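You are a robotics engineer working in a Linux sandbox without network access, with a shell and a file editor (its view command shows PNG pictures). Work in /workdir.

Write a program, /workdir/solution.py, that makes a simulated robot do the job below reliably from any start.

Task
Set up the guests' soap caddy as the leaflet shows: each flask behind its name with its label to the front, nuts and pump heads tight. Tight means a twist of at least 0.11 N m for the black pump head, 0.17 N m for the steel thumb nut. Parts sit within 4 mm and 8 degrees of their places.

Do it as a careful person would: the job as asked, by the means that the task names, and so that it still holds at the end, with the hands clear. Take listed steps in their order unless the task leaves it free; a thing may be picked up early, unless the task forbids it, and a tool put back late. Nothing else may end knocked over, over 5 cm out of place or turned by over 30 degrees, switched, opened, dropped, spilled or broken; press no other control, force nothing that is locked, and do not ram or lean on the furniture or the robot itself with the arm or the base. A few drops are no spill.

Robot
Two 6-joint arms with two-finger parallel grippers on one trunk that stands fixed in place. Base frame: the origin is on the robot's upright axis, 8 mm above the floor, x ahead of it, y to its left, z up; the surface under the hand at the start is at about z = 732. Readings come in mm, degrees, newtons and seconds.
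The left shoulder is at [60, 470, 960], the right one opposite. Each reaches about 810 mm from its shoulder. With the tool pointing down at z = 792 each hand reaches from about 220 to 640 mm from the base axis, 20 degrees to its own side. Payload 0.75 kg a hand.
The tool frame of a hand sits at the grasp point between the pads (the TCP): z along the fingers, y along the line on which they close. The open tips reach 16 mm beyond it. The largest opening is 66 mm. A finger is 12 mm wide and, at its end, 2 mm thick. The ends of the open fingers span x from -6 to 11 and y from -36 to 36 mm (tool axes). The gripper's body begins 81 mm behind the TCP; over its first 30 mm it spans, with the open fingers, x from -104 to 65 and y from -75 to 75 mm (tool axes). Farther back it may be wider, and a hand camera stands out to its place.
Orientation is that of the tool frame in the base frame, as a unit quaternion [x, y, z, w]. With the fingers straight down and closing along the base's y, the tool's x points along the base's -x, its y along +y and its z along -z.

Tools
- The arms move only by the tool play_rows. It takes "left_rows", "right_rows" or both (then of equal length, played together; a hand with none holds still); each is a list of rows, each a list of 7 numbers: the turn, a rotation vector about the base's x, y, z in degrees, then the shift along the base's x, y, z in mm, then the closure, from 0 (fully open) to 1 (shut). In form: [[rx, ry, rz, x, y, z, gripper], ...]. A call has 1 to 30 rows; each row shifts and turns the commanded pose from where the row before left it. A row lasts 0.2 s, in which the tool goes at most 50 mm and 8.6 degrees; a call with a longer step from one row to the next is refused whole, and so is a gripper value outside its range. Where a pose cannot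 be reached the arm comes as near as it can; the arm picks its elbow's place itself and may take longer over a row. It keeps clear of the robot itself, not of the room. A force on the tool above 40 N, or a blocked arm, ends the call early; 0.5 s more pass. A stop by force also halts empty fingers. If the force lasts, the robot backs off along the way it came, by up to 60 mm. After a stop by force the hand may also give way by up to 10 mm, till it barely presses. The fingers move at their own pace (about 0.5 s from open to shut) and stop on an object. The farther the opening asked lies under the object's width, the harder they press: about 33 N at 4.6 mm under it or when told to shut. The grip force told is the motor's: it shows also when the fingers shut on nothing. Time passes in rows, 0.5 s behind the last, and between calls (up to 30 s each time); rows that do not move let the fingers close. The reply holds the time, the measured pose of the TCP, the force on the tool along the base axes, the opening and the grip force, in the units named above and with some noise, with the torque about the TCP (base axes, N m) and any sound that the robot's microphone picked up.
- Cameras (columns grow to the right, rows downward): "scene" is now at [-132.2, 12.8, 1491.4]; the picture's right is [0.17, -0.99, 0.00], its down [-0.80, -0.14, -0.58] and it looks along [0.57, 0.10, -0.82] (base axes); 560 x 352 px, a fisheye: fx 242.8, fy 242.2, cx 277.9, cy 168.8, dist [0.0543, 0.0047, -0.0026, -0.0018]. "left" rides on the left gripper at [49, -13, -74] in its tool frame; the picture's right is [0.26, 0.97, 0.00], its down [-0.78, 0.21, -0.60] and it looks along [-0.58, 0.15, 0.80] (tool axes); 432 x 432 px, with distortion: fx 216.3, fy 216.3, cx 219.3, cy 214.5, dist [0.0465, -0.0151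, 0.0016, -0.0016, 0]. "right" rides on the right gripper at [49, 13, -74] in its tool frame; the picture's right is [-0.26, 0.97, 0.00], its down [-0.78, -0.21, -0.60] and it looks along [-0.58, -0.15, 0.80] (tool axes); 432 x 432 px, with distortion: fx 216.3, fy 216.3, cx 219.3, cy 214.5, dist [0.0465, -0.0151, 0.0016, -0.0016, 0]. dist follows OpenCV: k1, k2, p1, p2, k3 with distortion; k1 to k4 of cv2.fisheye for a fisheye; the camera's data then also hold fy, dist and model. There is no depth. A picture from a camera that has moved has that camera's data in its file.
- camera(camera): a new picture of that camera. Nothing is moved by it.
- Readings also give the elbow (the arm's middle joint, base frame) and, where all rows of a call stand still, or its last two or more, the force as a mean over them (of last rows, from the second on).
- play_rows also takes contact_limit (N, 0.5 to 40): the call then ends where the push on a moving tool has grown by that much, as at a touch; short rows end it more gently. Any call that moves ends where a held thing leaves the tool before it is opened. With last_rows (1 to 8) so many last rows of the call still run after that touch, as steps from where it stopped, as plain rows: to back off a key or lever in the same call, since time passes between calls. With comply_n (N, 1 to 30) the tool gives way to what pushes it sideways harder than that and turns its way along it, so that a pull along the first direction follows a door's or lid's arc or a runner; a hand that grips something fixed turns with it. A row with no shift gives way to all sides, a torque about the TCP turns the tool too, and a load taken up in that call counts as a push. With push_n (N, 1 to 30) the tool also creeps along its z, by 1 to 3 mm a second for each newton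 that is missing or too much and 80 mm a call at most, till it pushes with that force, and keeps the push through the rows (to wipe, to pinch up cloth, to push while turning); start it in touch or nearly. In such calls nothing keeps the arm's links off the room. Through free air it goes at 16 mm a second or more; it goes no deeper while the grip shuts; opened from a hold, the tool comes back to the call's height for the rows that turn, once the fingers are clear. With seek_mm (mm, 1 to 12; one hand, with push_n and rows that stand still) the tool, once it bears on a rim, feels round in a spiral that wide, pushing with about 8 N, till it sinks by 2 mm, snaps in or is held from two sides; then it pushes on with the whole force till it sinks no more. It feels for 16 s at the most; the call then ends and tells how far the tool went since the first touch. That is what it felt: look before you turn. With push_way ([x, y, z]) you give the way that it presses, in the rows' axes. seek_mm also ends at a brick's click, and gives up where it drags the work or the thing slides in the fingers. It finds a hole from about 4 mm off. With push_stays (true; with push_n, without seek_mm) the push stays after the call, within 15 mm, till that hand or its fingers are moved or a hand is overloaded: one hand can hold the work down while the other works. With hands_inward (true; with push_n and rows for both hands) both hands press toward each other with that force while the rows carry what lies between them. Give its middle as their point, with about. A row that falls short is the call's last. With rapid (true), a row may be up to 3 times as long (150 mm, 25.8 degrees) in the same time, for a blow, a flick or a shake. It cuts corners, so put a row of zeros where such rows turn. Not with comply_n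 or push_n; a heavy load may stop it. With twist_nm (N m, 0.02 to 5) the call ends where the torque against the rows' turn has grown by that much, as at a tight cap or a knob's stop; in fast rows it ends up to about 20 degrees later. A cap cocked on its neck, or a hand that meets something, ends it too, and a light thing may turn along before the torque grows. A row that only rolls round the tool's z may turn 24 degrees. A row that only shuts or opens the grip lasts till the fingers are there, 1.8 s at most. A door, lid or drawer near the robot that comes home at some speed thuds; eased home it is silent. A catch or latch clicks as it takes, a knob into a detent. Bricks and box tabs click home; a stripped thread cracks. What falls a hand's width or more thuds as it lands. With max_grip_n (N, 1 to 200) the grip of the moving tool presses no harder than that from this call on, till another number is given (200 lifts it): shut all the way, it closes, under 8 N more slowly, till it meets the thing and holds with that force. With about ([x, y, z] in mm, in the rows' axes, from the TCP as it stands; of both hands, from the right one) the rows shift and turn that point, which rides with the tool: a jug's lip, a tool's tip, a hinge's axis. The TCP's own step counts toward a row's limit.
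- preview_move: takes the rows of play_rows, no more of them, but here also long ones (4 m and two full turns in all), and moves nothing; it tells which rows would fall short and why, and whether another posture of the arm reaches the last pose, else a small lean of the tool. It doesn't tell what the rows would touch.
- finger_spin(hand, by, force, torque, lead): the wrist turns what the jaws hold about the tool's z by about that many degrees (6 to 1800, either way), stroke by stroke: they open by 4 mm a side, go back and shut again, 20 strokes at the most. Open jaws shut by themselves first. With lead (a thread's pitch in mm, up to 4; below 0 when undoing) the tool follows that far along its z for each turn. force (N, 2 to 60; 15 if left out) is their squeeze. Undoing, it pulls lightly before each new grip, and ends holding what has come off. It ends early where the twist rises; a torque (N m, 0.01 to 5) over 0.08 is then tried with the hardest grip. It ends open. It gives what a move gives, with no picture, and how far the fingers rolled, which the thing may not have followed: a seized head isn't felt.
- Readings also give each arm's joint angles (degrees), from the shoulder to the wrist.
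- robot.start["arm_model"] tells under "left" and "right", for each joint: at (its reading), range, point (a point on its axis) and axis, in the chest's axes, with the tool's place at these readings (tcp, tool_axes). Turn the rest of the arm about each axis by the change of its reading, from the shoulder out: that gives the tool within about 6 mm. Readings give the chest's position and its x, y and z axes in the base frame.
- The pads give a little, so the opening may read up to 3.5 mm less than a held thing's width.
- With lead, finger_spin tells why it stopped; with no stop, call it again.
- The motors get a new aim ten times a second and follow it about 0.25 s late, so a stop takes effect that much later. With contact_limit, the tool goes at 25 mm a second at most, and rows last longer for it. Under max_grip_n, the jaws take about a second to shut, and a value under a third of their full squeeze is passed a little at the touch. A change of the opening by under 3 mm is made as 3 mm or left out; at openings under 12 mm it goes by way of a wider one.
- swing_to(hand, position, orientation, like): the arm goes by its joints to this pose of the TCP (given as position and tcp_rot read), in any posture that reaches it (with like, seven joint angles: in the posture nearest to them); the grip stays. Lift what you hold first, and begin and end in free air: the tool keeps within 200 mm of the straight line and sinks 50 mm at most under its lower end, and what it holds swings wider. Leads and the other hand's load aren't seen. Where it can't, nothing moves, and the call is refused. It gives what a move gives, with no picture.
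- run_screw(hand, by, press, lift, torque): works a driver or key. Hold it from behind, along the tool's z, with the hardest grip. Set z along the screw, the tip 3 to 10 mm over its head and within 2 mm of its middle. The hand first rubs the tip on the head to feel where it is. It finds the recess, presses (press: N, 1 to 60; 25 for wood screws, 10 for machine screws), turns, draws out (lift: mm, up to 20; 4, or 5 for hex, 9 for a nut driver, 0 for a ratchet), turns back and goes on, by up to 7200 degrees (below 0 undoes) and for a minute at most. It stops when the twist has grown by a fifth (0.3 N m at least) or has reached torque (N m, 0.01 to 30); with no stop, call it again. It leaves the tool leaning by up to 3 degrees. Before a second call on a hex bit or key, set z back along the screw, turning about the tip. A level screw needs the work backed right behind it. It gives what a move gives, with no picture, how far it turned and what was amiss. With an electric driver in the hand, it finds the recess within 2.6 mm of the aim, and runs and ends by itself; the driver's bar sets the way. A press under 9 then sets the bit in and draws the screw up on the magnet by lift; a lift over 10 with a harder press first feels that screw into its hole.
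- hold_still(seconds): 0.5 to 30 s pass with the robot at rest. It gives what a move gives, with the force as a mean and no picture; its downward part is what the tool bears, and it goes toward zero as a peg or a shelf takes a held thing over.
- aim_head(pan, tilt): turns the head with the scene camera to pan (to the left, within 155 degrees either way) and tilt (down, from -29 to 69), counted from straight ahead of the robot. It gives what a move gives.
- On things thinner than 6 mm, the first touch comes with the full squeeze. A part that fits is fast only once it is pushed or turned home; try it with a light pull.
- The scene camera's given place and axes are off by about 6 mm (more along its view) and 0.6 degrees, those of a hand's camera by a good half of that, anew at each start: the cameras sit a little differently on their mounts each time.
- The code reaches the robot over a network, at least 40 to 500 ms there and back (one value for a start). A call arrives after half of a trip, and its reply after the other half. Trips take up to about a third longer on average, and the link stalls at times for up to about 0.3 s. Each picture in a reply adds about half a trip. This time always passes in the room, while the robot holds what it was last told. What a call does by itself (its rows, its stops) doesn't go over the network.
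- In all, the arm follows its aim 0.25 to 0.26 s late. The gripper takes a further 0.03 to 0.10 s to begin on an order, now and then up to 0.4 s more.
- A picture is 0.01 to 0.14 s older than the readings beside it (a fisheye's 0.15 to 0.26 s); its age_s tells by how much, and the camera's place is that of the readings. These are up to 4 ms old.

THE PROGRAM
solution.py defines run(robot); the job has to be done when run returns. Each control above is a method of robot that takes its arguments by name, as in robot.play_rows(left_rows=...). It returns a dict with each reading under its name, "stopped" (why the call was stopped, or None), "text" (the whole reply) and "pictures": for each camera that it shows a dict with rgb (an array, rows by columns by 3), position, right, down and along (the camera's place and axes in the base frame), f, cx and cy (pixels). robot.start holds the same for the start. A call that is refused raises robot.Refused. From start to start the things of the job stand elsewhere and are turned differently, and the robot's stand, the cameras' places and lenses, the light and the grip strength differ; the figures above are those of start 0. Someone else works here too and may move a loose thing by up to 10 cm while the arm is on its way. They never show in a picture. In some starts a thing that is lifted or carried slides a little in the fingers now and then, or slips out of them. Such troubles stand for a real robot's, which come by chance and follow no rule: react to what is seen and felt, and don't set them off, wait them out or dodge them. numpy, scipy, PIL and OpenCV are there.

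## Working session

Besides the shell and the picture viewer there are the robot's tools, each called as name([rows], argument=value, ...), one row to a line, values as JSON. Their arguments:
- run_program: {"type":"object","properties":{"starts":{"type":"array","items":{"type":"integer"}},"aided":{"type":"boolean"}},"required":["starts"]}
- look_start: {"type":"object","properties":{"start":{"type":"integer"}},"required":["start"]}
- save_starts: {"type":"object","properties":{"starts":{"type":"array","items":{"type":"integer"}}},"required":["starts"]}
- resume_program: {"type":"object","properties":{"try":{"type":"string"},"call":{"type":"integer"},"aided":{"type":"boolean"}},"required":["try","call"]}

Start 0 reads:
time: 0.0
left_position: [279.7, 79.1, 1065.2]
left_tcp_rot: [0.001, 1.0, 0.006, -0.003]
left_wrist_force: [0.0, -0.2, 0.5]
left_torque: [-0.01, -0.02, 0.0]
left_grip_width: 65.9
left_grip_force: 0.1
left_joint angles: [60.7, 19.0, 0.0, 63.2, 0.0, 98.6, 60.6]
left_elbow: [135.1, 336.0, 1224.1]
right_position: [351.3, -226.2, 1021.5]
right_tcp_rot: [-0.001, 1.0, -0.003, -0.006]
right_wrist_force: [0.0, -0.9, 0.9]
right_torque: [0.01, -0.02, -0.02]
right_grip_width: 65.9
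right_grip_force: 0.0
right_joint angles: [39.9, 4.8, 0.0, 91.4, 0.1, 84.6, 39.7]
right_elbow: [125.1, -416.0, 1254.1]
chest position: [0.1, 0.0, 960.1]
chest axes: [[1.0, -0.0003, 0.0], [0.0003, 1.0, 0.0], [0.0, 0.0, 1.0]]
head pan, tilt: [9.7, 54.6]
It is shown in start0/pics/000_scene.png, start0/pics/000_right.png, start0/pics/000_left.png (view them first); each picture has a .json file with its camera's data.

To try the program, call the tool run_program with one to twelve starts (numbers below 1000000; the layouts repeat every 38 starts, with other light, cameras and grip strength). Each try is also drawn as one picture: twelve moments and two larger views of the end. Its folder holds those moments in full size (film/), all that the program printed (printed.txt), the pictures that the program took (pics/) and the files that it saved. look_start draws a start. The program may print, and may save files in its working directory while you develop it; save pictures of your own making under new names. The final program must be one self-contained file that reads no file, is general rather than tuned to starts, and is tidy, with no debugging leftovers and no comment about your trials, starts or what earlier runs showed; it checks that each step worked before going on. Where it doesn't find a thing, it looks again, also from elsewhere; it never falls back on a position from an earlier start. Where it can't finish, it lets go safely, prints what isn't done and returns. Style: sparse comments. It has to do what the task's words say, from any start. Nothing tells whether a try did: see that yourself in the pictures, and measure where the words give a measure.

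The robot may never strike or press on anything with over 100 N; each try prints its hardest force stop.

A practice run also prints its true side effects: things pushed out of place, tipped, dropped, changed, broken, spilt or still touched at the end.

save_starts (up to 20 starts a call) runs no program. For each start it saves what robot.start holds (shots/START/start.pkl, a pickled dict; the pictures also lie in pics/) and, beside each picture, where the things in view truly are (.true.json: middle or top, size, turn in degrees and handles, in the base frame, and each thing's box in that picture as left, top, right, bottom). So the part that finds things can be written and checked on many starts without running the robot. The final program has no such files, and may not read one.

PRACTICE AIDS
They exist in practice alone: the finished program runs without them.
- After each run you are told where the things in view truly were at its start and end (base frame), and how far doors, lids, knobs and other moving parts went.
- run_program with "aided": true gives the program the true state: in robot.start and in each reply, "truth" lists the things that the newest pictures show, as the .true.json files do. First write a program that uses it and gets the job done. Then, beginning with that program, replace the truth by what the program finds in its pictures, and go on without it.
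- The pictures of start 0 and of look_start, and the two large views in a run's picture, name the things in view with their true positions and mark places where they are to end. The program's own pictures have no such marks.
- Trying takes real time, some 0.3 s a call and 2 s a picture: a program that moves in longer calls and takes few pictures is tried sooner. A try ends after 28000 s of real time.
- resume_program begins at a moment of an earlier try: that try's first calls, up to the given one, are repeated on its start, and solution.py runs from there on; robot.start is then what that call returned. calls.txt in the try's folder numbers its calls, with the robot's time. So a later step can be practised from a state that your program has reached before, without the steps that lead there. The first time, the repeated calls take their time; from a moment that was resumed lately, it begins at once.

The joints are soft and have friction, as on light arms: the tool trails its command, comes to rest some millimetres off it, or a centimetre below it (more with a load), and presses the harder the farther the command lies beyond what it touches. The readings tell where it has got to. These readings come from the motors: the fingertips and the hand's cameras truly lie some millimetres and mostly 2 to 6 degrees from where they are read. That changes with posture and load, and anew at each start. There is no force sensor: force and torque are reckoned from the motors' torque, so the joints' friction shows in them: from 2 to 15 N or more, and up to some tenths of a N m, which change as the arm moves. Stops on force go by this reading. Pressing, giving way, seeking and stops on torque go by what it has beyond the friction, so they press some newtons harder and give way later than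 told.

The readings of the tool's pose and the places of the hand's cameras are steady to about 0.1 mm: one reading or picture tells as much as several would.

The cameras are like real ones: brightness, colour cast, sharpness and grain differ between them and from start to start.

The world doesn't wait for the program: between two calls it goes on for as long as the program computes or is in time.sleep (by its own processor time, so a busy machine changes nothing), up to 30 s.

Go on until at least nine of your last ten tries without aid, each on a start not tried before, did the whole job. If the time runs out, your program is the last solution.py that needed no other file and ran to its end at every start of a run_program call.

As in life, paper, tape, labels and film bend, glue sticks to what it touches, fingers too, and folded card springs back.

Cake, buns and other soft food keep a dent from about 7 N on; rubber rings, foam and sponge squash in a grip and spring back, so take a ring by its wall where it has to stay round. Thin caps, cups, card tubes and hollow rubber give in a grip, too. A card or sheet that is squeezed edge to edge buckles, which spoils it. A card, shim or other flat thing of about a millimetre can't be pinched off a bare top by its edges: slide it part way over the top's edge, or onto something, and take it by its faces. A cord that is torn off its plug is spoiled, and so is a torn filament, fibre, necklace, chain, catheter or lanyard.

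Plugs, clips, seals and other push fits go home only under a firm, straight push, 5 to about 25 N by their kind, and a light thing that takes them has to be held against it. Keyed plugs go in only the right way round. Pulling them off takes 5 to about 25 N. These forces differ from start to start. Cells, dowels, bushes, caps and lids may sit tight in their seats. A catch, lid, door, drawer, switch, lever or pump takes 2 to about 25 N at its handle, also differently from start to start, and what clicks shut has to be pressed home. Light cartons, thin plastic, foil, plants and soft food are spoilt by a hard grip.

```bash
cd /workdir && ls -laR . | head -50 && for f in start0/pics/*.json; do echo $f; cat $f; echo; done; nproc; free -g; python3 -c "import sys, numpy, scipy, cv2, PIL; print(sys.version, numpy.__version__, scipy.__version__, cv2.__version__, PIL.__version__)"; pip list 2>/dev/null
```

```text
.:
total 16
drwxr-xr-x  4 agent agent 4096 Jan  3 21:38 .
drwxr-xr-x 22 root  root  4096 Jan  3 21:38 ..
drwxr-xr-x  2 agent agent 4096 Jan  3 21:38 pics
drwxr-xr-x  3 agent agent 4096 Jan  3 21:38 start0

./pics:
total 8
drwxr-xr-x 2 agent agent 4096 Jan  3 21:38 .
drwxr-xr-x 4 agent agent 4096 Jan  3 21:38 ..

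./start0:
total 12
drwxr-xr-x 3 agent agent 4096 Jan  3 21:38 .
drwxr-xr-x 4 agent agent 4096 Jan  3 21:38 ..
drwxr-xr-x 2 agent agent 4096 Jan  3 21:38 pics

./start0/pics:
total 900
drwxr-xr-x 2 agent agent   4096 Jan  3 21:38 .
drwxr-xr-x 3 agent agent   4096 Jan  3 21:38 ..
-rw-r--r-- 1 agent agent    273 Jan  1  1970 000_left.json
-rw-r--r-- 1 agent agent 262312 Jan  1  1970 000_left.png
-rw-r--r-- 1 agent agent    277 Jan  1  1970 000_right.json
-rw-r--r-- 1 agent agent 269674 Jan  1  1970 000_right.png
-rw-r--r-- 1 agent agent    272 Jan  1  1970 000_scene.json
-rw-r--r-- 1 agent agent 361974 Jan  1  1970 000_scene.png
start0/pics/000_left.json
{"position": [231.5, 65.7, 1139.7], "right": [-0.2551, 0.9668, 0.0135], "down": [0.7798, 0.1975, 0.594], "along": [0.5716, 0.1621, -0.8044], "f": 216.3, "cx": 219.3, "cy": 214.5, "fy": 216.3, "dist": [0.0465, -0.0151, 0.0016, -0.0016, 0], "model": "radial", "age_s": 0.024}
start0/pics/000_right.json
{"position": [302.6, -212.4, 1095.4], "right": [0.2541, 0.9672, -0.0103], "down": [0.7831, -0.1994, 0.589], "along": [0.5676, -0.1577, -0.8081], "f": 216.3, "cx": 219.3, "cy": 214.5, "fy": 216.3, "dist": [0.0465, -0.0151, 0.0016, -0.0016, 0], "model": "radial", "age_s": 0.025}
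start0/pics/000_scene.json
{"position": [-132.2, 12.8, 1491.4], "right": [0.1674, -0.9859, 0.0], "down": [-0.8037, -0.1364, -0.5792], "along": [0.571, 0.0969, -0.8152], "f": 242.8, "cx": 277.9, "cy": 168.8, "fy": 242.2, "dist": [0.0543, 0.0047, -0.0026, -0.0018], "model": "fisheye", "age_s": 0.209}
2
               total        used        free      shared  buff/cache   available
Mem:               3           0           3           0           0           3
Swap:              0           0           0
3.13.15 (main, Aug  5 2026, 12:25:43) [GCC 15.3.0] 2.3.5 1.16.1 4.12.0 12.3.0
```

View /workdir/start0/pics/000_scene.png

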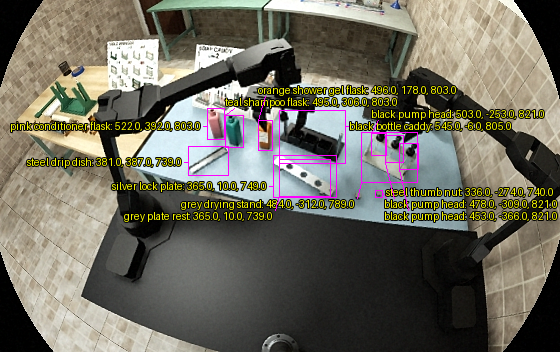

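View /workdir/start0/pics/000_right.png

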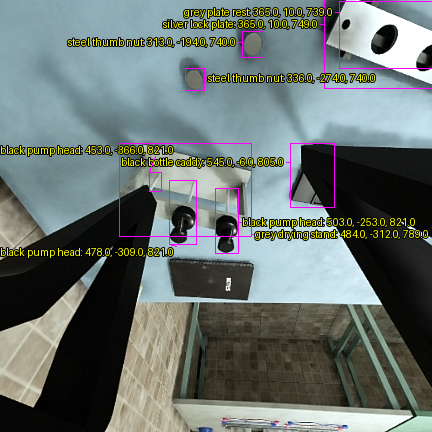

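View /workdir/start0/pics/000_left.png

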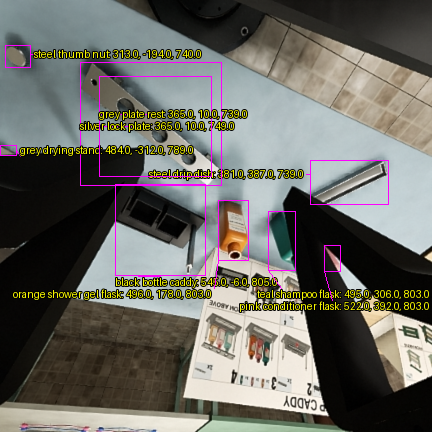

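save_starts(starts=[0,1,2,3,4,5,6,7,8,9,10,11,12,13,14,15,16,17,18,19])

```text
shots/0: start.pkl, pics/000_scene.true.json, pics/000_right.true.json, pics/000_left.true.json
shots/1: start.pkl, pics/000_scene.true.json, pics/000_right.true.json, pics/000_left.true.json
shots/2: start.pkl, pics/000_scene.true.json, pics/000_right.true.json, pics/000_left.true.json
shots/3: start.pkl, pics/000_scene.true.json, pics/000_right.true.json, pics/000_left.true.json
shots/4: start.pkl, pics/000_scene.true.json, pics/000_right.true.json, pics/000_left.true.json
shots/5: start.pkl, pics/000_scene.true.json, pics/000_right.true.json, pics/000_left.true.json
shots/6: start.pkl, pics/000_scene.true.json, pics/000_right.true.json, pics/000_left.true.json
shots/7: start.pkl, pics/000_scene.true.json, pics/000_right.true.json, pics/000_left.true.json
shots/8: start.pkl, pics/000_scene.true.json, pics/000_right.true.json, pics/000_left.true.json
shots/9: start.pkl, pics/000_scene.true.json, pics/000_right.true.json, pics/000_left.true.json
shots/10: start.pkl, pics/000_scene.true.json, pics/000_right.true.json, pics/000_left.true.json
shots/11: start.pkl, pics/000_scene.true.json, pics/000_right.true.json, pics/000_left.true.json
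shots/12: start.pkl, pics/000_scene.true.json, pics/000_right.true.json, pics/000_left.true.json
shots/13: start.pkl, pics/000_scene.true.json, pics/000_right.true.json, pics/000_left.true.json
shots/14: start.pkl, pics/000_scene.true.json, pics/000_right.true.json, pics/000_left.true.json
shots/15: start.pkl, pics/000_scene.true.json, pics/000_right.true.json, pics/000_left.true.json
shots/16: start.pkl, pics/000_scene.true.json, pics/000_right.true.json, pics/000_left.true.json
shots/17: start.pkl, pics/000_scene.true.json, pics/000_right.true.json, pics/000_left.true.json
shots/18: start.pkl, pics/000_scene.true.json, pics/000_right.true.json, pics/000_left.true.json
shots/19: start.pkl, pics/000_scene.true.json, pics/000_right.true.json, pics/000_left.true.json
```

save_starts(starts=[20,21,22,23,24,25,26,27,28,29,30,31,32,33,34,35,36,37,38,39])

```text
shots/20: start.pkl, pics/000_scene.true.json, pics/000_right.true.json, pics/000_left.true.json
shots/21: start.pkl, pics/000_scene.true.json, pics/000_right.true.json, pics/000_left.true.json
shots/22: start.pkl, pics/000_scene.true.json, pics/000_right.true.json, pics/000_left.true.json
shots/23: start.pkl, pics/000_scene.true.json, pics/000_right.true.json, pics/000_left.true.json
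shots/24: start.pkl, pics/000_scene.true.json, pics/000_right.true.json, pics/000_left.true.json
shots/25: start.pkl, pics/000_scene.true.json, pics/000_right.true.json, pics/000_left.true.json
shots/26: start.pkl, pics/000_scene.true.json, pics/000_right.true.json, pics/000_left.true.json
shots/27: start.pkl, pics/000_scene.true.json, pics/000_right.true.json, pics/000_left.true.json
shots/28: start.pkl, pics/000_scene.true.json, pics/000_right.true.json, pics/000_left.true.json
shots/29: start.pkl, pics/000_scene.true.json, pics/000_right.true.json, pics/000_left.true.json
shots/30: start.pkl, pics/000_scene.true.json, pics/000_right.true.json, pics/000_left.true.json
shots/31: start.pkl, pics/000_scene.true.json, pics/000_right.true.json, pics/000_left.true.json
shots/32: start.pkl, pics/000_scene.true.json, pics/000_right.true.json, pics/000_left.true.json
shots/33: start.pkl, pics/000_scene.true.json, pics/000_right.true.json, pics/000_left.true.json
shots/34: start.pkl, pics/000_scene.true.json, pics/000_right.true.json, pics/000_left.true.json
shots/35: start.pkl, pics/000_scene.true.json, pics/000_right.true.json, pics/000_left.true.json
shots/36: start.pkl, pics/000_scene.true.json, pics/000_right.true.json, pics/000_left.true.json
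shots/37: start.pkl, pics/000_scene.true.json, pics/000_right.true.json, pics/000_left.true.json
shots/38: start.pkl, pics/000_scene.true.json, pics/000_right.true.json, pics/000_left.true.json
shots/39: start.pkl, pics/000_scene.true.json, pics/000_right.true.json, pics/000_left.true.json
```

```bash
cd /workdir && ls -la shots/0 shots/0/pics; cat shots/0/pics/000_scene.true.json; echo; python3 -c "
import pickle
d=pickle.load(open('shots/0/start.pkl','rb'))
for k,v in d.items():
    if k=='pictures':
        for c,p in v.items():
            print(c,{kk:(vv if kk!='rgb' else vv.shape) for kk,vv in p.items()})
    else: print(k,repr(v))
"
```

```text
shots/0:
total 1688
drwxr-xr-x  3 agent agent    4096 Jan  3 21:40 .
drwxr-xr-x 42 agent agent    4096 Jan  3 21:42 ..
drwxr-xr-x  2 agent agent    4096 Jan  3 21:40 pics
-rw-r--r--  1 agent agent 1716146 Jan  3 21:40 start.pkl

shots/0/pics:
total 880
drwxr-xr-x 2 agent agent   4096 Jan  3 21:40 .
drwxr-xr-x 3 agent agent   4096 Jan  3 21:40 ..
-rw-r--r-- 1 agent agent    273 Jan  1  1970 000_left.json
-rw-r--r-- 1 agent agent 253829 Jan  1  1970 000_left.png
-rw-r--r-- 1 agent agent   2206 Jan  1  1970 000_left.true.json
-rw-r--r-- 1 agent agent    277 Jan  1  1970 000_right.json
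-rw-r--r-- 1 agent agent 260331 Jan  1  1970 000_right.png
-rw-r--r-- 1 agent agent   2209 Jan  1  1970 000_right.true.json
-rw-r--r-- 1 agent agent    272 Jan  1  1970 000_scene.json
-rw-r--r-- 1 agent agent 352200 Jan  1  1970 000_scene.png
-rw-r--r-- 1 agent agent   2305 Jan  1  1970 000_scene.true.json
{"time_s": 0.0, "things": [{"name": "black bottle caddy", "centre": [545.0, -6.0, 805.0], "size": [252.0, 110.0, 146.0], "yaw": 71.0, "tilt": 0, "foot_top_z": [732.0, 878.0], "box": [279, 110, 345, 163]}, {"name": "steel drip dish", "centre": [381.0, 387.0, 739.0], "size": [170.0, 36.0, 14.0], "yaw": 140.0, "tilt": 0, "foot_top_z": [732.0, 746.0], "box": [188, 146, 228, 175]}, {"name": "teal shampoo flask", "centre": [495.0, 306.0, 803.0], "size": [45.0, 45.0, 142.0], "yaw": 75.0, "tilt": 0, "foot_top_z": [732.0, 874.0], "box": [225, 115, 243, 147]}, {"name": "pink conditioner flask", "centre": [522.0, 392.0, 803.0], "size": [45.0, 45.0, 142.0], "yaw": 15.0, "tilt": 0, "foot_top_z": [732.0, 874.0], "box": [207, 108, 224, 139]}, {"name": "orange shower gel flask", "centre": [496.0, 178.0, 803.0], "size": [45.0, 45.0, 142.0], "yaw": -94.0, "tilt": 0, "foot_top_z": [732.0, 874.0], "box": [258, 120, 272, 150]}, {"name": "silver lock plate", "centre": [365.0, 10.0, 749.0], "size": [248.0, 42.0, 6.0], "yaw": -116.0, "tilt": 0, "foot_top_z": [746.0, 752.0], "box": [273, 155, 336, 197]}, {"name": "steel thumb nut", "centre": [313.0, -194.0, 740.0], "size": [24.0, 24.0, 16.0], "yaw": -121.0, "tilt": 0, "foot_top_z": [732.0, 747.0]}, {"name": "steel thumb nut", "centre": [336.0, -274.0, 740.0], "size": [24.0, 24.0, 16.0], "yaw": -95.0, "tilt": 0, "foot_top_z": [732.0, 747.0], "box": [375, 190, 382, 197]}, {"name": "black pump head", "centre": [503.0, -253.0, 821.0], "size": [32.0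, 46.0, 146.0], "yaw": -114.0, "tilt": 0, "foot_top_z": [748.0, 894.0], "box": [371, 133, 386, 155]}, {"name": "black pump head", "centre": [478.0, -309.0, 821.0], "size": [32.0, 46.0, 146.0], "yaw": -114.0, "tilt": 0, "foot_top_z": [748.0, 894.0], "box": [385, 135, 403, 162]}, {"name": "black pump head", "centre": [453.0, -366.0, 821.0], "size": [32.0, 46.0, 146.0], "yaw": -114.0, "tilt": 0, "foot_top_z": [748.0, 894.0], "box": [399, 143, 418, 169]}, {"name": "grey drying stand", "centre": [484.0, -312.0, 789.0], "size": [190.0, 80.0, 114.0], "yaw": -114.0, "tilt": 0, "foot_top_z": [732.0, 846.0], "box": [361, 132, 417, 182]}, {"name": "grey plate rest", "centre": [365.0, 10.0, 739.0], "size": [190.0, 52.0, 14.0], "yaw": -116.0, "tilt": 0, "foot_top_z": [732.0, 746.0], "box": [279, 159, 330, 196]}]}
stopped None
text 'time: 0.0\nleft_position: [279.7, 79.1, 1065.2]\nleft_tcp_rot: [0.001, 1.0, 0.006, -0.003]\nleft_wrist_force: [0.0, -0.2, 0.5]\nleft_torque: [-0.01, -0.02, 0.0]\nleft_grip_width: 65.9\nleft_grip_force: 0.1\nleft_joint angles: [60.7, 19.0, 0.0, 63.2, 0.0, 98.6, 60.6]\nleft_elbow: [135.1, 336.0, 1224.1]\nright_position: [351.3, -226.2, 1021.5]\nright_tcp_rot: [-0.001, 1.0, -0.003, -0.006]\nright_wrist_force: [0.0, -0.9, 0.9]\nright_torque: [0.01, -0.02, -0.02]\nright_grip_width: 65.9\nright_grip_force: 0.0\nright_joint angles: [39.9, 4.8, 0.0, 91.4, 0.1, 84.6, 39.7]\nright_elbow: [125.1, -416.0, 1254.1]\nchest position: [0.1, 0.0, 960.1]\nchest axes: [[1.0, -0.0003, 0.0], [0.0003, 1.0, 0.0], [0.0, 0.0, 1.0]]\nhead pan, tilt: [9.7, 54.6]'
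time 0.0
left_position [279.7, 79.1, 1065.2]
left_tcp_rot [0.001, 1.0, 0.006, -0.003]
left_wrist_force [0.0, -0.2, 0.5]
left_torque [-0.01, -0.02, 0.0]
left_grip_width 65.9
left_grip_force 0.1
left_joint angles [60.7, 19.0, 0.0, 63.2, 0.0, 98.6, 60.6]
left_elbow [135.1, 336.0, 1224.1]
right_position [351.3, -226.2, 1021.5]
right_tcp_rot [-0.001, 1.0, -0.003, -0.006]
right_wrist_force [0.0, -0.9, 0.9]
right_torque [0.01, -0.02, -0.02]
right_grip_width 65.9
right_grip_force 0.0
right_joint angles [39.9, 4.8, 0.0, 91.4, 0.1, 84.6, 39.7]
right_elbow [125.1, -416.0, 1254.1]
chest position [0.1, 0.0, 960.1]
chest axes [[1.0, -0.0003, 0.0], [0.0003, 1.0, 0.0], [0.0, 0.0, 1.0]]
head pan, tilt [9.7, 54.6]
scene {'position': array([-132.2,   12.8, 1491.4]), 'right': array([ 0.1674, -0.9859,  0.    ]), 'down': array([-0.8037, -0.1364, -0.5792]), 'along': array([ 0.571 ,  0.0969, -0.8152]), 'f': 242.8, 'cx': 277.9, 'cy': 168.8, 'fy': 242.2, 'dist': array([ 0.0543,  0.0047, -0.0026, -0.0018]), 'model': 'fisheye', 'age_s': 0.209, 'rgb': (352, 560, 3)}
right {'position': array([ 302.6, -212.4, 1095.4]), 'right': array([ 0.2541,  0.9672, -0.0103]), 'down': array([ 0.7831, -0.1994,  0.589 ]), 'along': array([ 0.5676, -0.1577, -0.8081]), 'f': 216.3, 'cx': 219.3, 'cy': 214.5, 'fy': 216.3, 'dist': array([ 0.0465, -0.0151,  0.0016, -0.0016,  0.    ]), 'model': 'radial', 'age_s': 0.025, 'rgb': (432, 432, 3)}
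left {'position': array([ 231.5,   65.7, 1139.7]), 'right': array([-0.2551,  0.9668,  0.0135]), 'down': array([0.7798, 0.1975, 0.594 ]), 'along': array([ 0.5716,  0.1621, -0.8044]), 'f': 216.3, 'cx': 219.3, 'cy': 214.5, 'fy': 216.3, 'dist': array([ 0.0465, -0.0151,  0.0016, -0.0016,  0.    ]), 'model': 'radial', 'age_s': 0.024, 'rgb': (432, 432, 3)}
arm_model {'left': {'at': [60.69, 18.98, 0.0, 63.23, 0.0, 98.63, 60.59], 'range': [[-175.0, 175.0], [-104.0, 70.0], [0.0, 0.0], [2.0, 178.0], [-175.0, 175.0], [-105.0, 126.0], [-175.0, 175.0]], 'point': [[60.0, 470.0, -48.0], [60.0, 470.0, 0.0], [60.0, 470.0, 0.0], [135.3, 335.8, 264.3], [232.3, 163.0, 291.4], [280.8, 76.6, 304.9], [280.1, 77.9, 200.2]], 'axis': [[0.0, 0.0, -1.0], [0.872, 0.4895, 0.0], [0.0, 0.0, 0.0], [0.872, 0.4895, 0.0], [-0.485, 0.864, -0.1355], [0.872, 0.4895, -0.0001], [0.0073, -0.0129, 0.9999]], 'slides': [False, False, False, False, False, False, False], 'tcp': [279.5, 79.2, 105.2], 'tool_axes': [[-1.0, 0.0009, 0.0065], [0.001, 0.9999, 0.0128], [-0.0065, 0.0129, -0.9999]]}, 'right': {'at': [39.88, 4.84, 0.0, 91.42, 0.15, 84.55, 39.71], 'range': [[-175.0, 175.0], [-104.0, 70.0], [0.0, 0.0], [2.0, 178.0], [-175.0, 175.0], [-105.0, 126.0], [-175.0, 175.0]], 'point': [[60.0, -470.0, -48.1], [60.0, -470.0, 0.0], [60.0, -470.0, 0.0], [125.0, -415.7, 293.9], [277.5, -288.3, 272.1], [353.8, -224.5, 261.2], [352.5, -225.3, 156.4]], 'axis': [[0.0, 0.0, 1.0], [-0.6412, 0.7674, 0.0], [0.0, 0.0, 0.0], [-0.6412, 0.7674, 0.0], [0.7628, 0.6374, -0.1091], [-0.641, 0.7676, 0.0025], [-0.0126, -0.0072, -0.9999]], 'slides': [False, False, False, False, False, False, False], 'tcp': [351.4, -226.0, 61.5], 'tool_axes': [[-0.9999, -0.0019, 0.0118], [-0.0019, 1.0, -0.0072], [-0.0118, -0.0072, -0.9999]]}}
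```

```bash
cd /workdir && mkdir -p dev && cat > dev/tab.py <<'E'
import json,pickle,numpy as np
for s in range(40):
    T={}
    for c in ['scene','left','right']:
        for t in json.load(open(f'shots/{s}/pics/000_{c}.true.json'))['things']:
            T[(t['name'],tuple(t['centre']))]=t
    d=pickle.load(open(f'shots/{s}/start.pkl','rb'))
    print('---',s,d['left_position'],d['right_position'],d['head pan, tilt'],d['chest position'])
    print('; '.join(f"{t['name'].replace('black ','').replace('steel ','').replace('grey ','').replace(' flask','')} {[int(x) for x in t['centre']]} {int(t['yaw'])}" for k,t in sorted(T.items())))
E
python3 dev/tab.py; python3 - <<'E'
import json,collections
S=collections.defaultdict(set)
for s in range(40):
    for c in ['scene','left','right']:
        for t in json.load(open(f'/workdir/shots/{s}/pics/000_{c}.true.json'))['things']:
            S[t['name']].add((tuple(t['size']),))
for k,v in S.items(): print(k,v)
E
```

```text
--- 0 [279.7, 79.1, 1065.2] [351.3, -226.2, 1021.5] [9.7, 54.6] [0.1, 0.0, 960.1]
bottle caddy [545, -6, 805] 71; pump head [453, -366, 821] -114; pump head [478, -309, 821] -114; pump head [503, -253, 821] -114; drying stand [484, -312, 789] -114; plate rest [365, 10, 739] -116; orange shower gel [496, 178, 803] -94; pink conditioner [522, 392, 803] 15; silver lock plate [365, 10, 749] -116; drip dish [381, 387, 739] 140; thumb nut [313, -194, 740] -121; thumb nut [336, -274, 740] -95; teal shampoo [495, 306, 803] 75
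--- 1 [349.0, 59.9, 1024.2] [355.9, -219.4, 1014.5] [-18.9, 54.5] [-0.1, 0.1, 960.0]
bottle caddy [388, -113, 803] -101; pump head [507, -343, 819] -102; pump head [520, -282, 819] -102; pump head [533, -221, 819] -102; drying stand [527, -284, 787] -102; plate rest [221, -102, 737] -68; orange shower gel [450, 102, 801] 33; pink conditioner [381, 361, 801] -102; silver lock plate [221, -102, 747] -68; soap caddy leaflet [675, 52, 863] -112; drip dish [308, 226, 737] -57; thumb nut [361, -434, 738] 162; thumb nut [363, -293, 738] -73; teal shampoo [434, 266, 801] 44
--- 2 [302.4, 184.6, 1076.0] [287.0, -43.7, 1041.4] [15.7, 36.7] [0.1, -0.1, 960.1]
bottle caddy [434, 149, 812] -91; pump head [569, -157, 828] -102; pump head [582, -96, 828] -102; pump head [595, -36, 828] -102; drying stand [589, -98, 796] -102; plate rest [258, 136, 746] -101; orange shower gel [341, 323, 810] -94; pink conditioner [346, 472, 810] -54; silver lock plate [258, 136, 756] -101; drip dish [269, 597, 746] -8; thumb nut [355, -84, 746] -107; thumb nut [474, -65, 746] -51; teal shampoo [480, 420, 810] -55
--- 3 [295.4, 197.0, 1135.0] [336.1, -112.4, 1028.7] [14.0, 58.4] [-0.2, 0.0, 960.1]
bottle caddy [442, 123, 816] -62; pump head [562, -105, 832] -82; pump head [570, -166, 832] -82; pump head [579, -227, 832] -82; drying stand [577, -165, 800] -82; plate rest [261, 100, 750] -74; orange shower gel [355, 314, 814] -83; pink conditioner [326, 531, 814] -143; silver lock plate [261, 100, 760] -74; drip dish [265, 388, 750] 99; thumb nut [324, -74, 751] -45; thumb nut [417, -57, 751] -82; teal shampoo [399, 403, 814] -112
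--- 4 [273.4, 97.9, 1083.7] [324.6, -142.5, 1052.3] [-12.6, 68.8] [0.1, 0.1, 960.0]
bottle caddy [415, 8, 816] -74; pump head [494, -324, 832] -115; pump head [520, -268, 832] -115; pump head [546, -212, 832] -115; drying stand [526, -271, 800] -115; plate rest [251, 21, 750] -104; orange shower gel [424, 204, 814] 28; pink conditioner [452, 298, 814] 95; silver lock plate [251, 21, 760] -104; drip dish [337, 338, 750] -99; thumb nut [304, -217, 751] -136; thumb nut [413, -330, 751] -102; teal shampoo [514, 197, 814] -97
--- 5 [287.9, 33.4, 1073.7] [338.1, -246.7, 1072.7] [16.7, 42.8] [-0.1, 0.0, 959.9]
bottle caddy [434, -70, 806] -116; pump head [410, -307, 822] -76; pump head [425, -368, 822] -76; pump head [440, -428, 822] -76; drying stand [432, -366, 790] -76; plate rest [229, -47, 740] -80; orange shower gel [414, 123, 804] 163; pink conditioner [573, 184, 804] 165; silver lock plate [229, -47, 750] -80; drip dish [372, 385, 740] -102; thumb nut [319, -289, 740] 86; teal shampoo [586, 91, 804] -116
--- 6 [335.7, 113.9, 998.2] [309.6, -170.4, 1055.6] [5.7, 52.2] [-0.1, -0.0, 959.9]
bottle caddy [514, 2, 807] -86; pump head [498, -249, 823] -71; pump head [518, -307, 823] -71; pump head [536, -393, 754] -100; drying stand [525, -305, 791] -71; plate rest [324, 18, 741] -117; orange shower gel [593, 195, 805] -75; pink conditioner [483, 367, 805] 54; silver lock plate [324, 18, 751] -117; drip dish [329, 273, 741] 81; thumb nut [332, -142, 742] -107; thumb nut [400, -275, 742] -129; teal shampoo [625, 320, 805] -102
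--- 7 [359.6, 214.4, 1063.1] [348.8, -61.4, 994.9] [10.0, 49.6] [0.2, -0.0, 960.0]
bottle caddy [519, 148, 806] -72; pump head [616, -90, 822] -64; pump head [643, -145, 822] -64; pump head [670, -201, 822] -64; drying stand [650, -142, 790] -64; plate rest [324, 141, 740] -77; orange shower gel [473, 332, 804] 71; pink conditioner [343, 516, 804] -168; silver lock plate [324, 141, 750] -77; drip dish [386, 371, 740] 92; thumb nut [430, -8, 740] 2; teal shampoo [562, 363, 804] -80
--- 8 [284.1, 60.2, 1057.0] [356.6, -273.0, 1073.8] [0.6, 52.4] [0.1, -0.0, 960.1]
bottle caddy [463, -64, 822] -89; pump head [420, -444, 838] -103; pump head [434, -383, 838] -103; pump head [447, -323, 838] -103; drying stand [440, -385, 806] -103; plate rest [298, -32, 756] -76; orange shower gel [513, 149, 820] 6; pink conditioner [496, 338, 820] -100; silver lock plate [298, -32, 766] -76; drip dish [354, 239, 756] -123; thumb nut [232, -202, 756] -34; thumb nut [340, -297, 756] -64; teal shampoo [512, 251, 820] -114
--- 9 [352.9, 29.6, 992.3] [376.9, -320.2, 1048.5] [-1.3, 68.3] [0.1, 0.0, 960.0]
bottle caddy [402, -108, 804] 93; pump head [425, -392, 820] -90; pump head [425, -330, 820] -90; pump head [426, -454, 820] -90; drying stand [432, -392, 788] -90; plate rest [251, -107, 738] -97; orange shower gel [404, 124, 802] -174; pink conditioner [491, 256, 802] -130; silver lock plate [251, -107, 748] -97; soap caddy leaflet [739, 64, 864] -100; drip dish [308, 123, 738] -89; thumb nut [297, -281, 739] -103; teal shampoo [546, 90, 802] 142
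--- 10 [313.9, 164.5, 1043.9] [274.8, -92.1, 1079.6] [-12.8, 68.8] [-0.1, 0.1, 960.0]
bottle caddy [418, 50, 819] -105; pump head [457, -295, 835] -104; pump head [472, -235, 835] -104; pump head [487, -174, 835] -104; drying stand [479, -236, 803] -104; plate rest [252, 69, 753] -103; orange shower gel [566, 141, 817] 69; pink conditioner [519, 516, 817] 127; silver lock plate [252, 69, 763] -103; drip dish [578, 331, 753] -98; thumb nut [335, -267, 754] -71; thumb nut [347, -139, 754] -110; teal shampoo [372, 405, 817] -122
--- 11 [309.5, 172.9, 1096.9] [348.7, -62.1, 1033.5] [19.7, 42.7] [0.0, -0.1, 959.9]
bottle caddy [457, 102, 812] -65; pump head [480, -107, 828] -81; pump head [490, -168, 828] -81; pump head [500, -230, 828] -81; drying stand [497, -167, 796] -81; plate rest [252, 153, 746] -101; orange shower gel [395, 294, 810] 2; pink conditioner [356, 396, 810] -13; silver lock plate [252, 153, 756] -101; drip dish [234, 435, 746] -61; thumb nut [309, -112, 746] -121; thumb nut [383, -77, 746] 22; teal shampoo [456, 365, 810] 16
--- 12 [346.5, 74.7, 1023.0] [369.5, -292.9, 1091.5] [-2.5, 35.3] [-0.0, 0.1, 960.0]
bottle caddy [481, -55, 806] -87; pump head [545, -390, 822] -92; pump head [546, -328, 822] -92; pump head [548, -266, 822] -92; drying stand [554, -328, 790] -92; plate rest [296, -131, 740] -70; orange shower gel [490, 171, 804] -85; pink conditioner [419, 353, 804] 83; silver lock plate [296, -131, 750] -70; drip dish [353, 164, 740] 14; thumb nut [398, -349, 741] -68; thumb nut [459, -258, 741] -80; teal shampoo [443, 256, 804] -71
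--- 13 [280.0, 76.2, 1072.7] [324.7, -140.5, 1061.0] [1.0, 56.0] [-0.1, -0.0, 960.1]
bottle caddy [399, 27, 803] -78; pump head [480, -320, 819] -115; pump head [507, -263, 819] -115; pump head [533, -207, 819] -115; drying stand [513, -266, 787] -115; plate rest [217, 39, 737] -89; orange shower gel [488, 243, 801] -109; pink conditioner [378, 357, 801] -107; silver lock plate [217, 39, 747] -89; drip dish [256, 316, 737] 53; thumb nut [297, -264, 738] -62; thumb nut [388, -282, 738] 7; teal shampoo [496, 320, 801] -84
--- 14 [328.7, 132.1, 998.6] [325.0, -140.4, 998.1] [18.4, 46.8] [0.0, -0.1, 960.1]
bottle caddy [460, 52, 808] -90; pump head [550, -287, 824] -102; pump head [564, -227, 824] -102; pump head [577, -166, 824] -102; drying stand [571, -228, 792] -102; plate rest [306, 151, 742] -78; orange shower gel [536, 279, 806] -69; pink conditioner [481, 457, 806] 37; silver lock plate [306, 151, 752] -78; soap caddy leaflet [690, 220, 867] -88; drip dish [347, 418, 742] -82; thumb nut [355, -88, 742] -80; thumb nut [384, -241, 742] -113; teal shampoo [453, 357, 806] -128
--- 15 [342.3, 93.1, 1027.7] [245.1, -663.1, 1049.8] [11.9, 36.0] [-0.0, 0.1, 959.8]
bottle caddy [496, 20, 811] -70; pump head [568, -254, 827] -47; pump head [610, -299, 827] -47; pump head [643, -356, 762] -172; plate rest [342, -21, 745] -81; orange shower gel [427, 250, 809] -64; pink conditioner [537, 494, 809] -164; silver lock plate [342, -21, 755] -81; drip dish [466, 383, 745] 168; thumb nut [462, -168, 746] 24; thumb nut [482, -215, 746] -12; teal shampoo [615, 292, 809] -101
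--- 16 [389.0, 238.4, 1041.0] [342.0, -88.9, 1011.6] [29.3, 68.8] [0.0, -0.1, 959.9]
bottle caddy [404, 64, 822] -87; pump head [539, -102, 838] -89; pump head [540, -164, 838] -89; pump head [542, -226, 838] -89; drying stand [547, -164, 806] -89; plate rest [267, 98, 756] -87; orange shower gel [522, 158, 820] 81; pink conditioner [434, 478, 820] -92; silver lock plate [267, 98, 766] -87; soap caddy leaflet [681, 431, 882] -83; drip dish [286, 453, 756] 129; thumb nut [251, -112, 757] -5; thumb nut [399, -249, 757] -142; teal shampoo [450, 378, 820] -98
--- 17 [270.4, 105.1, 1068.3] [327.0, -135.5, 1060.4] [-12.8, 64.8] [-0.0, -0.1, 960.0]
bottle caddy [422, -13, 816] -84; pump head [517, -328, 769] 114; pump head [550, -261, 832] -94; pump head [555, -199, 832] -94; drying stand [557, -262, 800] -94; plate rest [276, -78, 750] -92; orange shower gel [528, 202, 814] -72; pink conditioner [506, 404, 814] 134; silver lock plate [276, -78, 760] -92; drip dish [345, 380, 750] 66; thumb nut [257, -290, 751] -87; thumb nut [459, -202, 751] 24; teal shampoo [448, 312, 814] -105
--- 18 [337.1, 108.6, 1042.3] [322.5, -146.9, 1013.9] [6.6, 40.2] [-0.2, 0.0, 959.9]
bottle caddy [509, 11, 803] -81; pump head [600, -355, 819] -106; pump head [617, -295, 819] -106; pump head [635, -236, 819] -106; drying stand [624, -297, 787] -106; plate rest [324, -25, 737] -122; orange shower gel [584, 181, 801] -97; pink conditioner [560, 439, 801] 145; silver lock plate [324, -25, 747] -122; drip dish [476, 426, 737] -103; thumb nut [303, -229, 738] -91; thumb nut [461, -225, 738] -151; teal shampoo [534, 330, 801] -128
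--- 19 [338.6, 103.5, 992.7] [340.2, -243.8, 1088.0] [-6.7, 57.0] [-0.0, 0.0, 960.1]
bottle caddy [486, -56, 803] -108; pump head [397, -389, 819] -102; pump head [410, -329, 819] -102; pump head [423, -268, 819] -102; drying stand [417, -330, 787] -102; plate rest [322, -14, 737] -101; orange shower gel [618, 118, 801] 41; pink conditioner [621, 280, 801] -104; silver lock plate [322, -14, 747] -101; drip dish [386, 318, 737] 47; thumb nut [301, -349, 738] -67; thumb nut [338, -211, 738] -129; teal shampoo [500, 287, 801] -143
--- 20 [308.1, 175.0, 1068.1] [281.6, -68.9, 1045.8] [-4.9, 30.9] [0.1, 0.0, 959.9]
bottle caddy [481, 133, 812] -93; pump head [548, -186, 828] -93; pump head [551, -124, 828] -93; pump head [553, -62, 828] -93; drying stand [558, -124, 796] -93; plate rest [312, 97, 746] -76; orange shower gel [458, 323, 810] 115; pink conditioner [481, 461, 810] -8; silver lock plate [312, 97, 756] -76; drip dish [592, 395, 746] -56; thumb nut [402, -111, 747] -134; thumb nut [405, -196, 747] -116; teal shampoo [358, 304, 810] -54
--- 21 [270.3, 105.7, 1066.5] [352.9, -225.4, 1051.8] [-6.8, 56.0] [0.2, 0.0, 960.1]
bottle caddy [504, 8, 808] -113; pump head [594, -324, 824] -108; pump head [614, -265, 824] -108; pump head [634, -206, 824] -108; drying stand [621, -267, 792] -108; plate rest [338, -10, 742] -79; orange shower gel [458, 187, 806] -40; pink conditioner [462, 360, 806] -89; silver lock plate [338, -10, 752] -79; drip dish [356, 431, 742] -55; thumb nut [409, -322, 743] 97; thumb nut [459, -220, 743] -36; teal shampoo [367, 284, 806] -98
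--- 22 [266.6, 116.2, 1078.5] [337.3, -107.0, 998.9] [3.0, 35.8] [0.1, -0.1, 960.3]
bottle caddy [474, 100, 809] -92; pump head [485, -273, 825] -95; pump head [491, -211, 825] -95; pump head [497, -150, 825] -95; drying stand [498, -212, 793] -95; plate rest [346, 45, 743] -99; orange shower gel [588, 166, 807] -92; pink conditioner [456, 461, 807] -114; silver lock plate [346, 45, 753] -99; drip dish [318, 257, 743] 154; thumb nut [272, -88, 744] -20; thumb nut [331, -148, 744] 110; teal shampoo [526, 355, 807] -67
--- 23 [358.3, 215.5, 1063.3] [345.1, -80.7, 1035.6] [30.1, 45.2] [-0.1, 0.1, 959.9]
bottle caddy [416, 55, 808] -78; pump head [513, -153, 824] -74; pump head [530, -212, 824] -74; pump head [547, -272, 824] -74; drying stand [537, -210, 792] -74; plate rest [232, 103, 742] -80; orange shower gel [420, 273, 806] -110; pink conditioner [400, 542, 806] -52; silver lock plate [232, 103, 752] -80; soap caddy leaflet [608, 432, 868] -87; drip dish [308, 379, 742] 113; thumb nut [232, -122, 743] -99; thumb nut [308, -91, 743] -44; teal shampoo [423, 428, 806] -72
--- 24 [397.3, 607.9, 1034.2] [329.7, -294.6, 1065.7] [2.2, 45.5] [-0.0, 0.0, 960.1]
bottle caddy [432, -138, 818] -124; pump head [431, -495, 834] -91; pump head [432, -433, 834] -91; pump head [434, -371, 834] -91; drying stand [439, -433, 802] -91; plate rest [290, -15, 752] -89; orange shower gel [475, 125, 816] -140; pink conditioner [470, 379, 816] -112; red rubber buffer [482, 899, 754] -103; silver lock plate [290, -15, 762] -89; drip dish [411, 243, 752] -94; thumb nut [275, -233, 752] -125; thumb nut [350, -303, 752] -72; teal shampoo [564, 108, 816] -76
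--- 25 [267.4, 114.2, 1066.1] [379.0, -227.6, 1043.0] [-7.9, 37.5] [0.1, 0.0, 959.9]
bottle caddy [522, -39, 819] -84; pump head [581, -241, 835] -57; pump head [615, -292, 835] -57; pump head [649, -344, 835] -57; drying stand [621, -288, 803] -57; plate rest [346, 10, 753] -75; orange shower gel [535, 170, 817] 16; pink conditioner [424, 415, 817] 165; silver lock plate [346, 10, 763] -75; drip dish [346, 292, 753] 176; thumb nut [322, -207, 754] -115; thumb nut [333, -274, 754] -112; teal shampoo [504, 340, 817] 144
--- 26 [351.2, 47.4, 1005.8] [417.1, -327.7, 1033.0] [-5.6, 64.1] [-0.1, 0.0, 959.9]
bottle caddy [447, -48, 817] -117; pump head [436, -428, 833] -135; pump head [480, -384, 833] -135; pump head [523, -340, 833] -135; drying stand [485, -389, 801] -135; plate rest [283, -35, 751] -83; notebook [690, -451, 750] -19; orange shower gel [445, 227, 815] 100; pink conditioner [513, 310, 815] 67; silver lock plate [283, -35, 761] -83; drip dish [343, 190, 751] -86; thumb nut [240, -234, 752] -85; thumb nut [318, -329, 752] -78; teal shampoo [620, 247, 815] 165
--- 27 [339.1, 102.9, 1007.8] [295.7, -195.8, 1131.5] [-5.3, 68.5] [0.0, 0.0, 959.9]
bottle caddy [545, -71, 818] -115; pump head [459, -382, 834] -112; pump head [482, -324, 834] -112; pump head [505, -267, 834] -112; drying stand [489, -327, 802] -112; plate rest [382, 23, 752] -79; orange shower gel [445, 182, 816] -112; pink conditioner [668, 323, 816] -104; silver lock plate [382, 23, 762] -79; drip dish [410, 388, 752] 106; thumb nut [329, -299, 753] 150; thumb nut [365, -166, 753] -69; teal shampoo [525, 346, 816] 173
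--- 28 [363.1, 208.5, 1049.4] [325.1, -140.1, 998.7] [-4.3, 59.9] [0.0, 0.1, 960.1]
bottle caddy [461, 61, 808] -106; pump head [514, -171, 824] -79; pump head [527, -232, 824] -79; pump head [539, -292, 824] -79; drying stand [534, -230, 792] -79; plate rest [287, 26, 742] -69; orange shower gel [357, 243, 806] -112; pink conditioner [298, 434, 806] 27; silver lock plate [287, 26, 752] -69; soap caddy leaflet [552, 456, 867] -79; drip dish [233, 282, 742] -111; thumb nut [335, -250, 742] -55; thumb nut [395, -160, 742] -160; teal shampoo [387, 365, 806] -104
--- 29 [332.1, 123.7, 1006.9] [332.5, -120.1, 1006.1] [22.7, 62.6] [-0.2, -0.1, 960.0]
bottle caddy [493, 64, 816] -81; pump head [567, -201, 832] -86; pump head [571, -263, 832] -86; pump head [575, -325, 832] -86; drying stand [578, -262, 800] -86; plate rest [330, 27, 750] -79; orange shower gel [442, 248, 814] -57; pink conditioner [346, 473, 814] 145; silver lock plate [330, 27, 760] -79; drip dish [536, 377, 750] 109; thumb nut [324, -210, 751] -107; thumb nut [470, -177, 751] 149; teal shampoo [387, 322, 814] 121
--- 30 [351.4, 42.6, 1003.5] [345.8, -236.1, 1092.1] [17.8, 55.8] [-0.0, -0.0, 959.9]
bottle caddy [511, -69, 815] -63; pump head [583, -291, 831] -64; pump head [610, -347, 831] -64; pump head [637, -402, 831] -64; drying stand [616, -344, 799] -64; plate rest [355, -118, 749] -92; orange shower gel [504, 179, 813] -90; pink conditioner [630, 396, 813] 74; silver lock plate [355, -118, 759] -92; drip dish [394, 323, 749] -56; thumb nut [341, -282, 750] -50; thumb nut [480, -386, 750] -158; teal shampoo [648, 143, 813] -83
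--- 31 [398.0, 218.1, 996.5] [324.0, -143.9, 1025.0] [-5.0, 48.4] [0.1, 0.1, 960.0]
bottle caddy [405, 79, 806] -100; pump head [453, -255, 822] -116; pump head [479, -199, 822] -116; pump head [506, -143, 822] -116; drying stand [486, -202, 790] -116; plate rest [253, 46, 740] -77; orange shower gel [465, 326, 804] -98; pink conditioner [564, 343, 804] 67; silver lock plate [253, 46, 750] -77; soap caddy leaflet [717, 325, 865] -93; drip dish [546, 174, 740] 100; thumb nut [306, -158, 740] -87; thumb nut [382, -128, 740] -129; teal shampoo [361, 287, 804] -124
--- 32 [369.5, 194.9, 997.2] [334.9, -115.0, 996.3] [8.9, 62.1] [0.0, 0.1, 959.9]
bottle caddy [457, 99, 806] -99; pump head [569, -258, 746] -88; pump head [576, -110, 822] -86; pump head [580, -172, 822] -86; drying stand [588, -172, 790] -86; plate rest [285, 89, 740] -69; orange shower gel [575, 289, 804] -46; pink conditioner [510, 463, 804] -17; silver lock plate [285, 89, 750] -69; drip dish [300, 403, 740] -127; thumb nut [303, -179, 741] -79; thumb nut [417, -108, 741] 29; teal shampoo [358, 270, 804] 147
--- 33 [333.9, 117.0, 1005.5] [370.6, -246.7, 1059.7] [-13.4, 48.3] [-0.0, -0.1, 960.0]
bottle caddy [392, -10, 816] -91; pump head [423, -274, 832] -82; pump head [432, -335, 832] -82; pump head [441, -397, 832] -82; drying stand [439, -334, 800] -82; plate rest [247, -15, 750] -75; orange shower gel [428, 178, 814] -104; pink conditioner [419, 459, 814] -35; silver lock plate [247, -15, 760] -75; soap caddy leaflet [631, 362, 875] -97; drip dish [519, 21, 750] -114; thumb nut [355, -300, 750] -11; thumb nut [435, -186, 750] 129; teal shampoo [356, 336, 814] 30
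--- 34 [268.7, 110.3, 1065.5] [333.8, -115.6, 1000.6] [11.0, 63.0] [-0.2, 0.1, 960.1]
bottle caddy [417, 27, 810] -89; pump head [426, -210, 826] -86; pump head [430, -271, 826] -86; pump head [434, -333, 826] -86; drying stand [437, -271, 794] -86; plate rest [239, 15, 744] -93; orange shower gel [331, 259, 808] 41; pink conditioner [525, 449, 808] -116; silver lock plate [239, 15, 754] -93; drip dish [554, 308, 744] 65; thumb nut [347, -292, 745] -5; thumb nut [443, -138, 745] -40; teal shampoo [431, 326, 808] -109
--- 35 [336.2, 111.3, 1001.6] [316.5, -160.0, 1080.1] [20.6, 68.8] [-0.1, 0.1, 959.9]
bottle caddy [496, 18, 812] -107; pump head [320, -340, 828] -123; pump head [331, -277, 765] 73; pump head [387, -236, 828] -123; drying stand [360, -292, 796] -123; plate rest [362, 15, 746] -93; orange shower gel [598, 213, 810] -76; pink conditioner [463, 415, 810] 131; silver lock plate [362, 15, 756] -93; drip dish [377, 308, 746] -160; thumb nut [277, -227, 746] -93; thumb nut [305, -190, 746] -8; teal shampoo [644, 301, 810] -104
--- 36 [271.9, 100.9, 1069.9] [316.1, -160.9, 1101.2] [11.4, 62.2] [-0.0, -0.1, 960.0]
bottle caddy [439, 45, 810] -77; pump head [530, -163, 826] -73; pump head [548, -223, 826] -73; pump head [567, -282, 826] -73; drying stand [555, -220, 794] -73; plate rest [271, 5, 744] -73; orange shower gel [448, 242, 808] -93; pink conditioner [444, 448, 808] -105; silver lock plate [271, 5, 754] -73; drip dish [283, 285, 744] 175; thumb nut [387, -267, 745] -19; thumb nut [456, -213, 745] -58; teal shampoo [436, 337, 808] -100
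--- 37 [377.9, 646.5, 1014.3] [284.1, -211.8, 1119.1] [5.1, 58.5] [-0.0, 0.2, 959.9]
bottle caddy [475, -91, 815] -116; pump head [479, -371, 765] -178; pump head [504, -420, 831] -95; pump head [514, -296, 831] -95; drying stand [516, -359, 799] -95; plate rest [288, -57, 749] -94; orange shower gel [632, 78, 813] 91; pink conditioner [546, 352, 813] -66; red rubber buffer [456, 963, 752] -98; silver lock plate [288, -57, 759] -94; drip dish [378, 264, 749] -157; thumb nut [334, -254, 750] -86; thumb nut [362, -327, 750] -111; teal shampoo [587, 213, 813] -109
--- 38 [289.8, 19.7, 1041.0] [402.6, -423.3, 1045.4] [-9.1, 43.7] [-0.0, -0.1, 960.2]
bottle caddy [485, -100, 821] 71; pump head [393, -460, 837] -114; pump head [418, -404, 837] -114; pump head [443, -347, 837] -114; drying stand [425, -406, 805] -114; plate rest [305, -84, 755] -116; notebook [729, -439, 755] -12; orange shower gel [436, 84, 819] -94; pink conditioner [462, 297, 819] 15; silver lock plate [305, -84, 765] -116; drip dish [321, 293, 755] 140; thumb nut [253, -288, 756] -121; thumb nut [276, -368, 756] -95; teal shampoo [435, 212, 819] 75
--- 39 [285.0, 55.9, 1075.1] [358.3, -215.8, 1037.7] [18.9, 58.0] [0.0, 0.1, 960.0]
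bottle caddy [442, -67, 818] -101; pump head [561, -297, 834] -102; pump head [574, -236, 834] -102; pump head [587, -176, 834] -102; drying stand [581, -238, 802] -102; plate rest [275, -57, 752] -68; orange shower gel [504, 148, 816] 33; pink conditioner [435, 406, 816] -102; silver lock plate [275, -57, 762] -68; drip dish [362, 272, 752] -57; thumb nut [415, -389, 753] 162; thumb nut [417, -247, 753] -73; teal shampoo [488, 312, 816] 44
black bottle caddy {((252.0, 110.0, 146.0),)}
steel drip dish {((170.0, 36.0, 14.0),)}
teal shampoo flask {((45.0, 45.0, 142.0),)}
pink conditioner flask {((45.0, 45.0, 142.0),)}
orange shower gel flask {((45.0, 45.0, 142.0),)}
silver lock plate {((248.0, 42.0, 6.0),)}
steel thumb nut {((24.0, 24.0, 16.0),)}
black pump head {((32.0, 46.0, 146.0),)}
grey drying stand {((190.0, 80.0, 114.0),)}
grey plate rest {((190.0, 52.0, 14.0),)}
soap caddy leaflet {((420.0, 193.0, 265.0),)}
red rubber buffer {((21.0, 21.0, 19.0),)}
notebook {((155.0, 210.0, 13.0),)}
```

```bash
cd /workdir && python3 - <<'E'
import cv2,numpy as np
ims=[cv2.resize(cv2.imread(f'shots/{s}/pics/000_scene.png')[10:250,80:480],None,fx=2.4,fy=2.4,interpolation=cv2.INTER_CUBIC) for s in range(6)]
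cv2.imwrite('pics/m.png',np.vstack([np.hstack(ims[i:i+2]) for i in (0,2,4)]))
E
```

```text
(no output)
```

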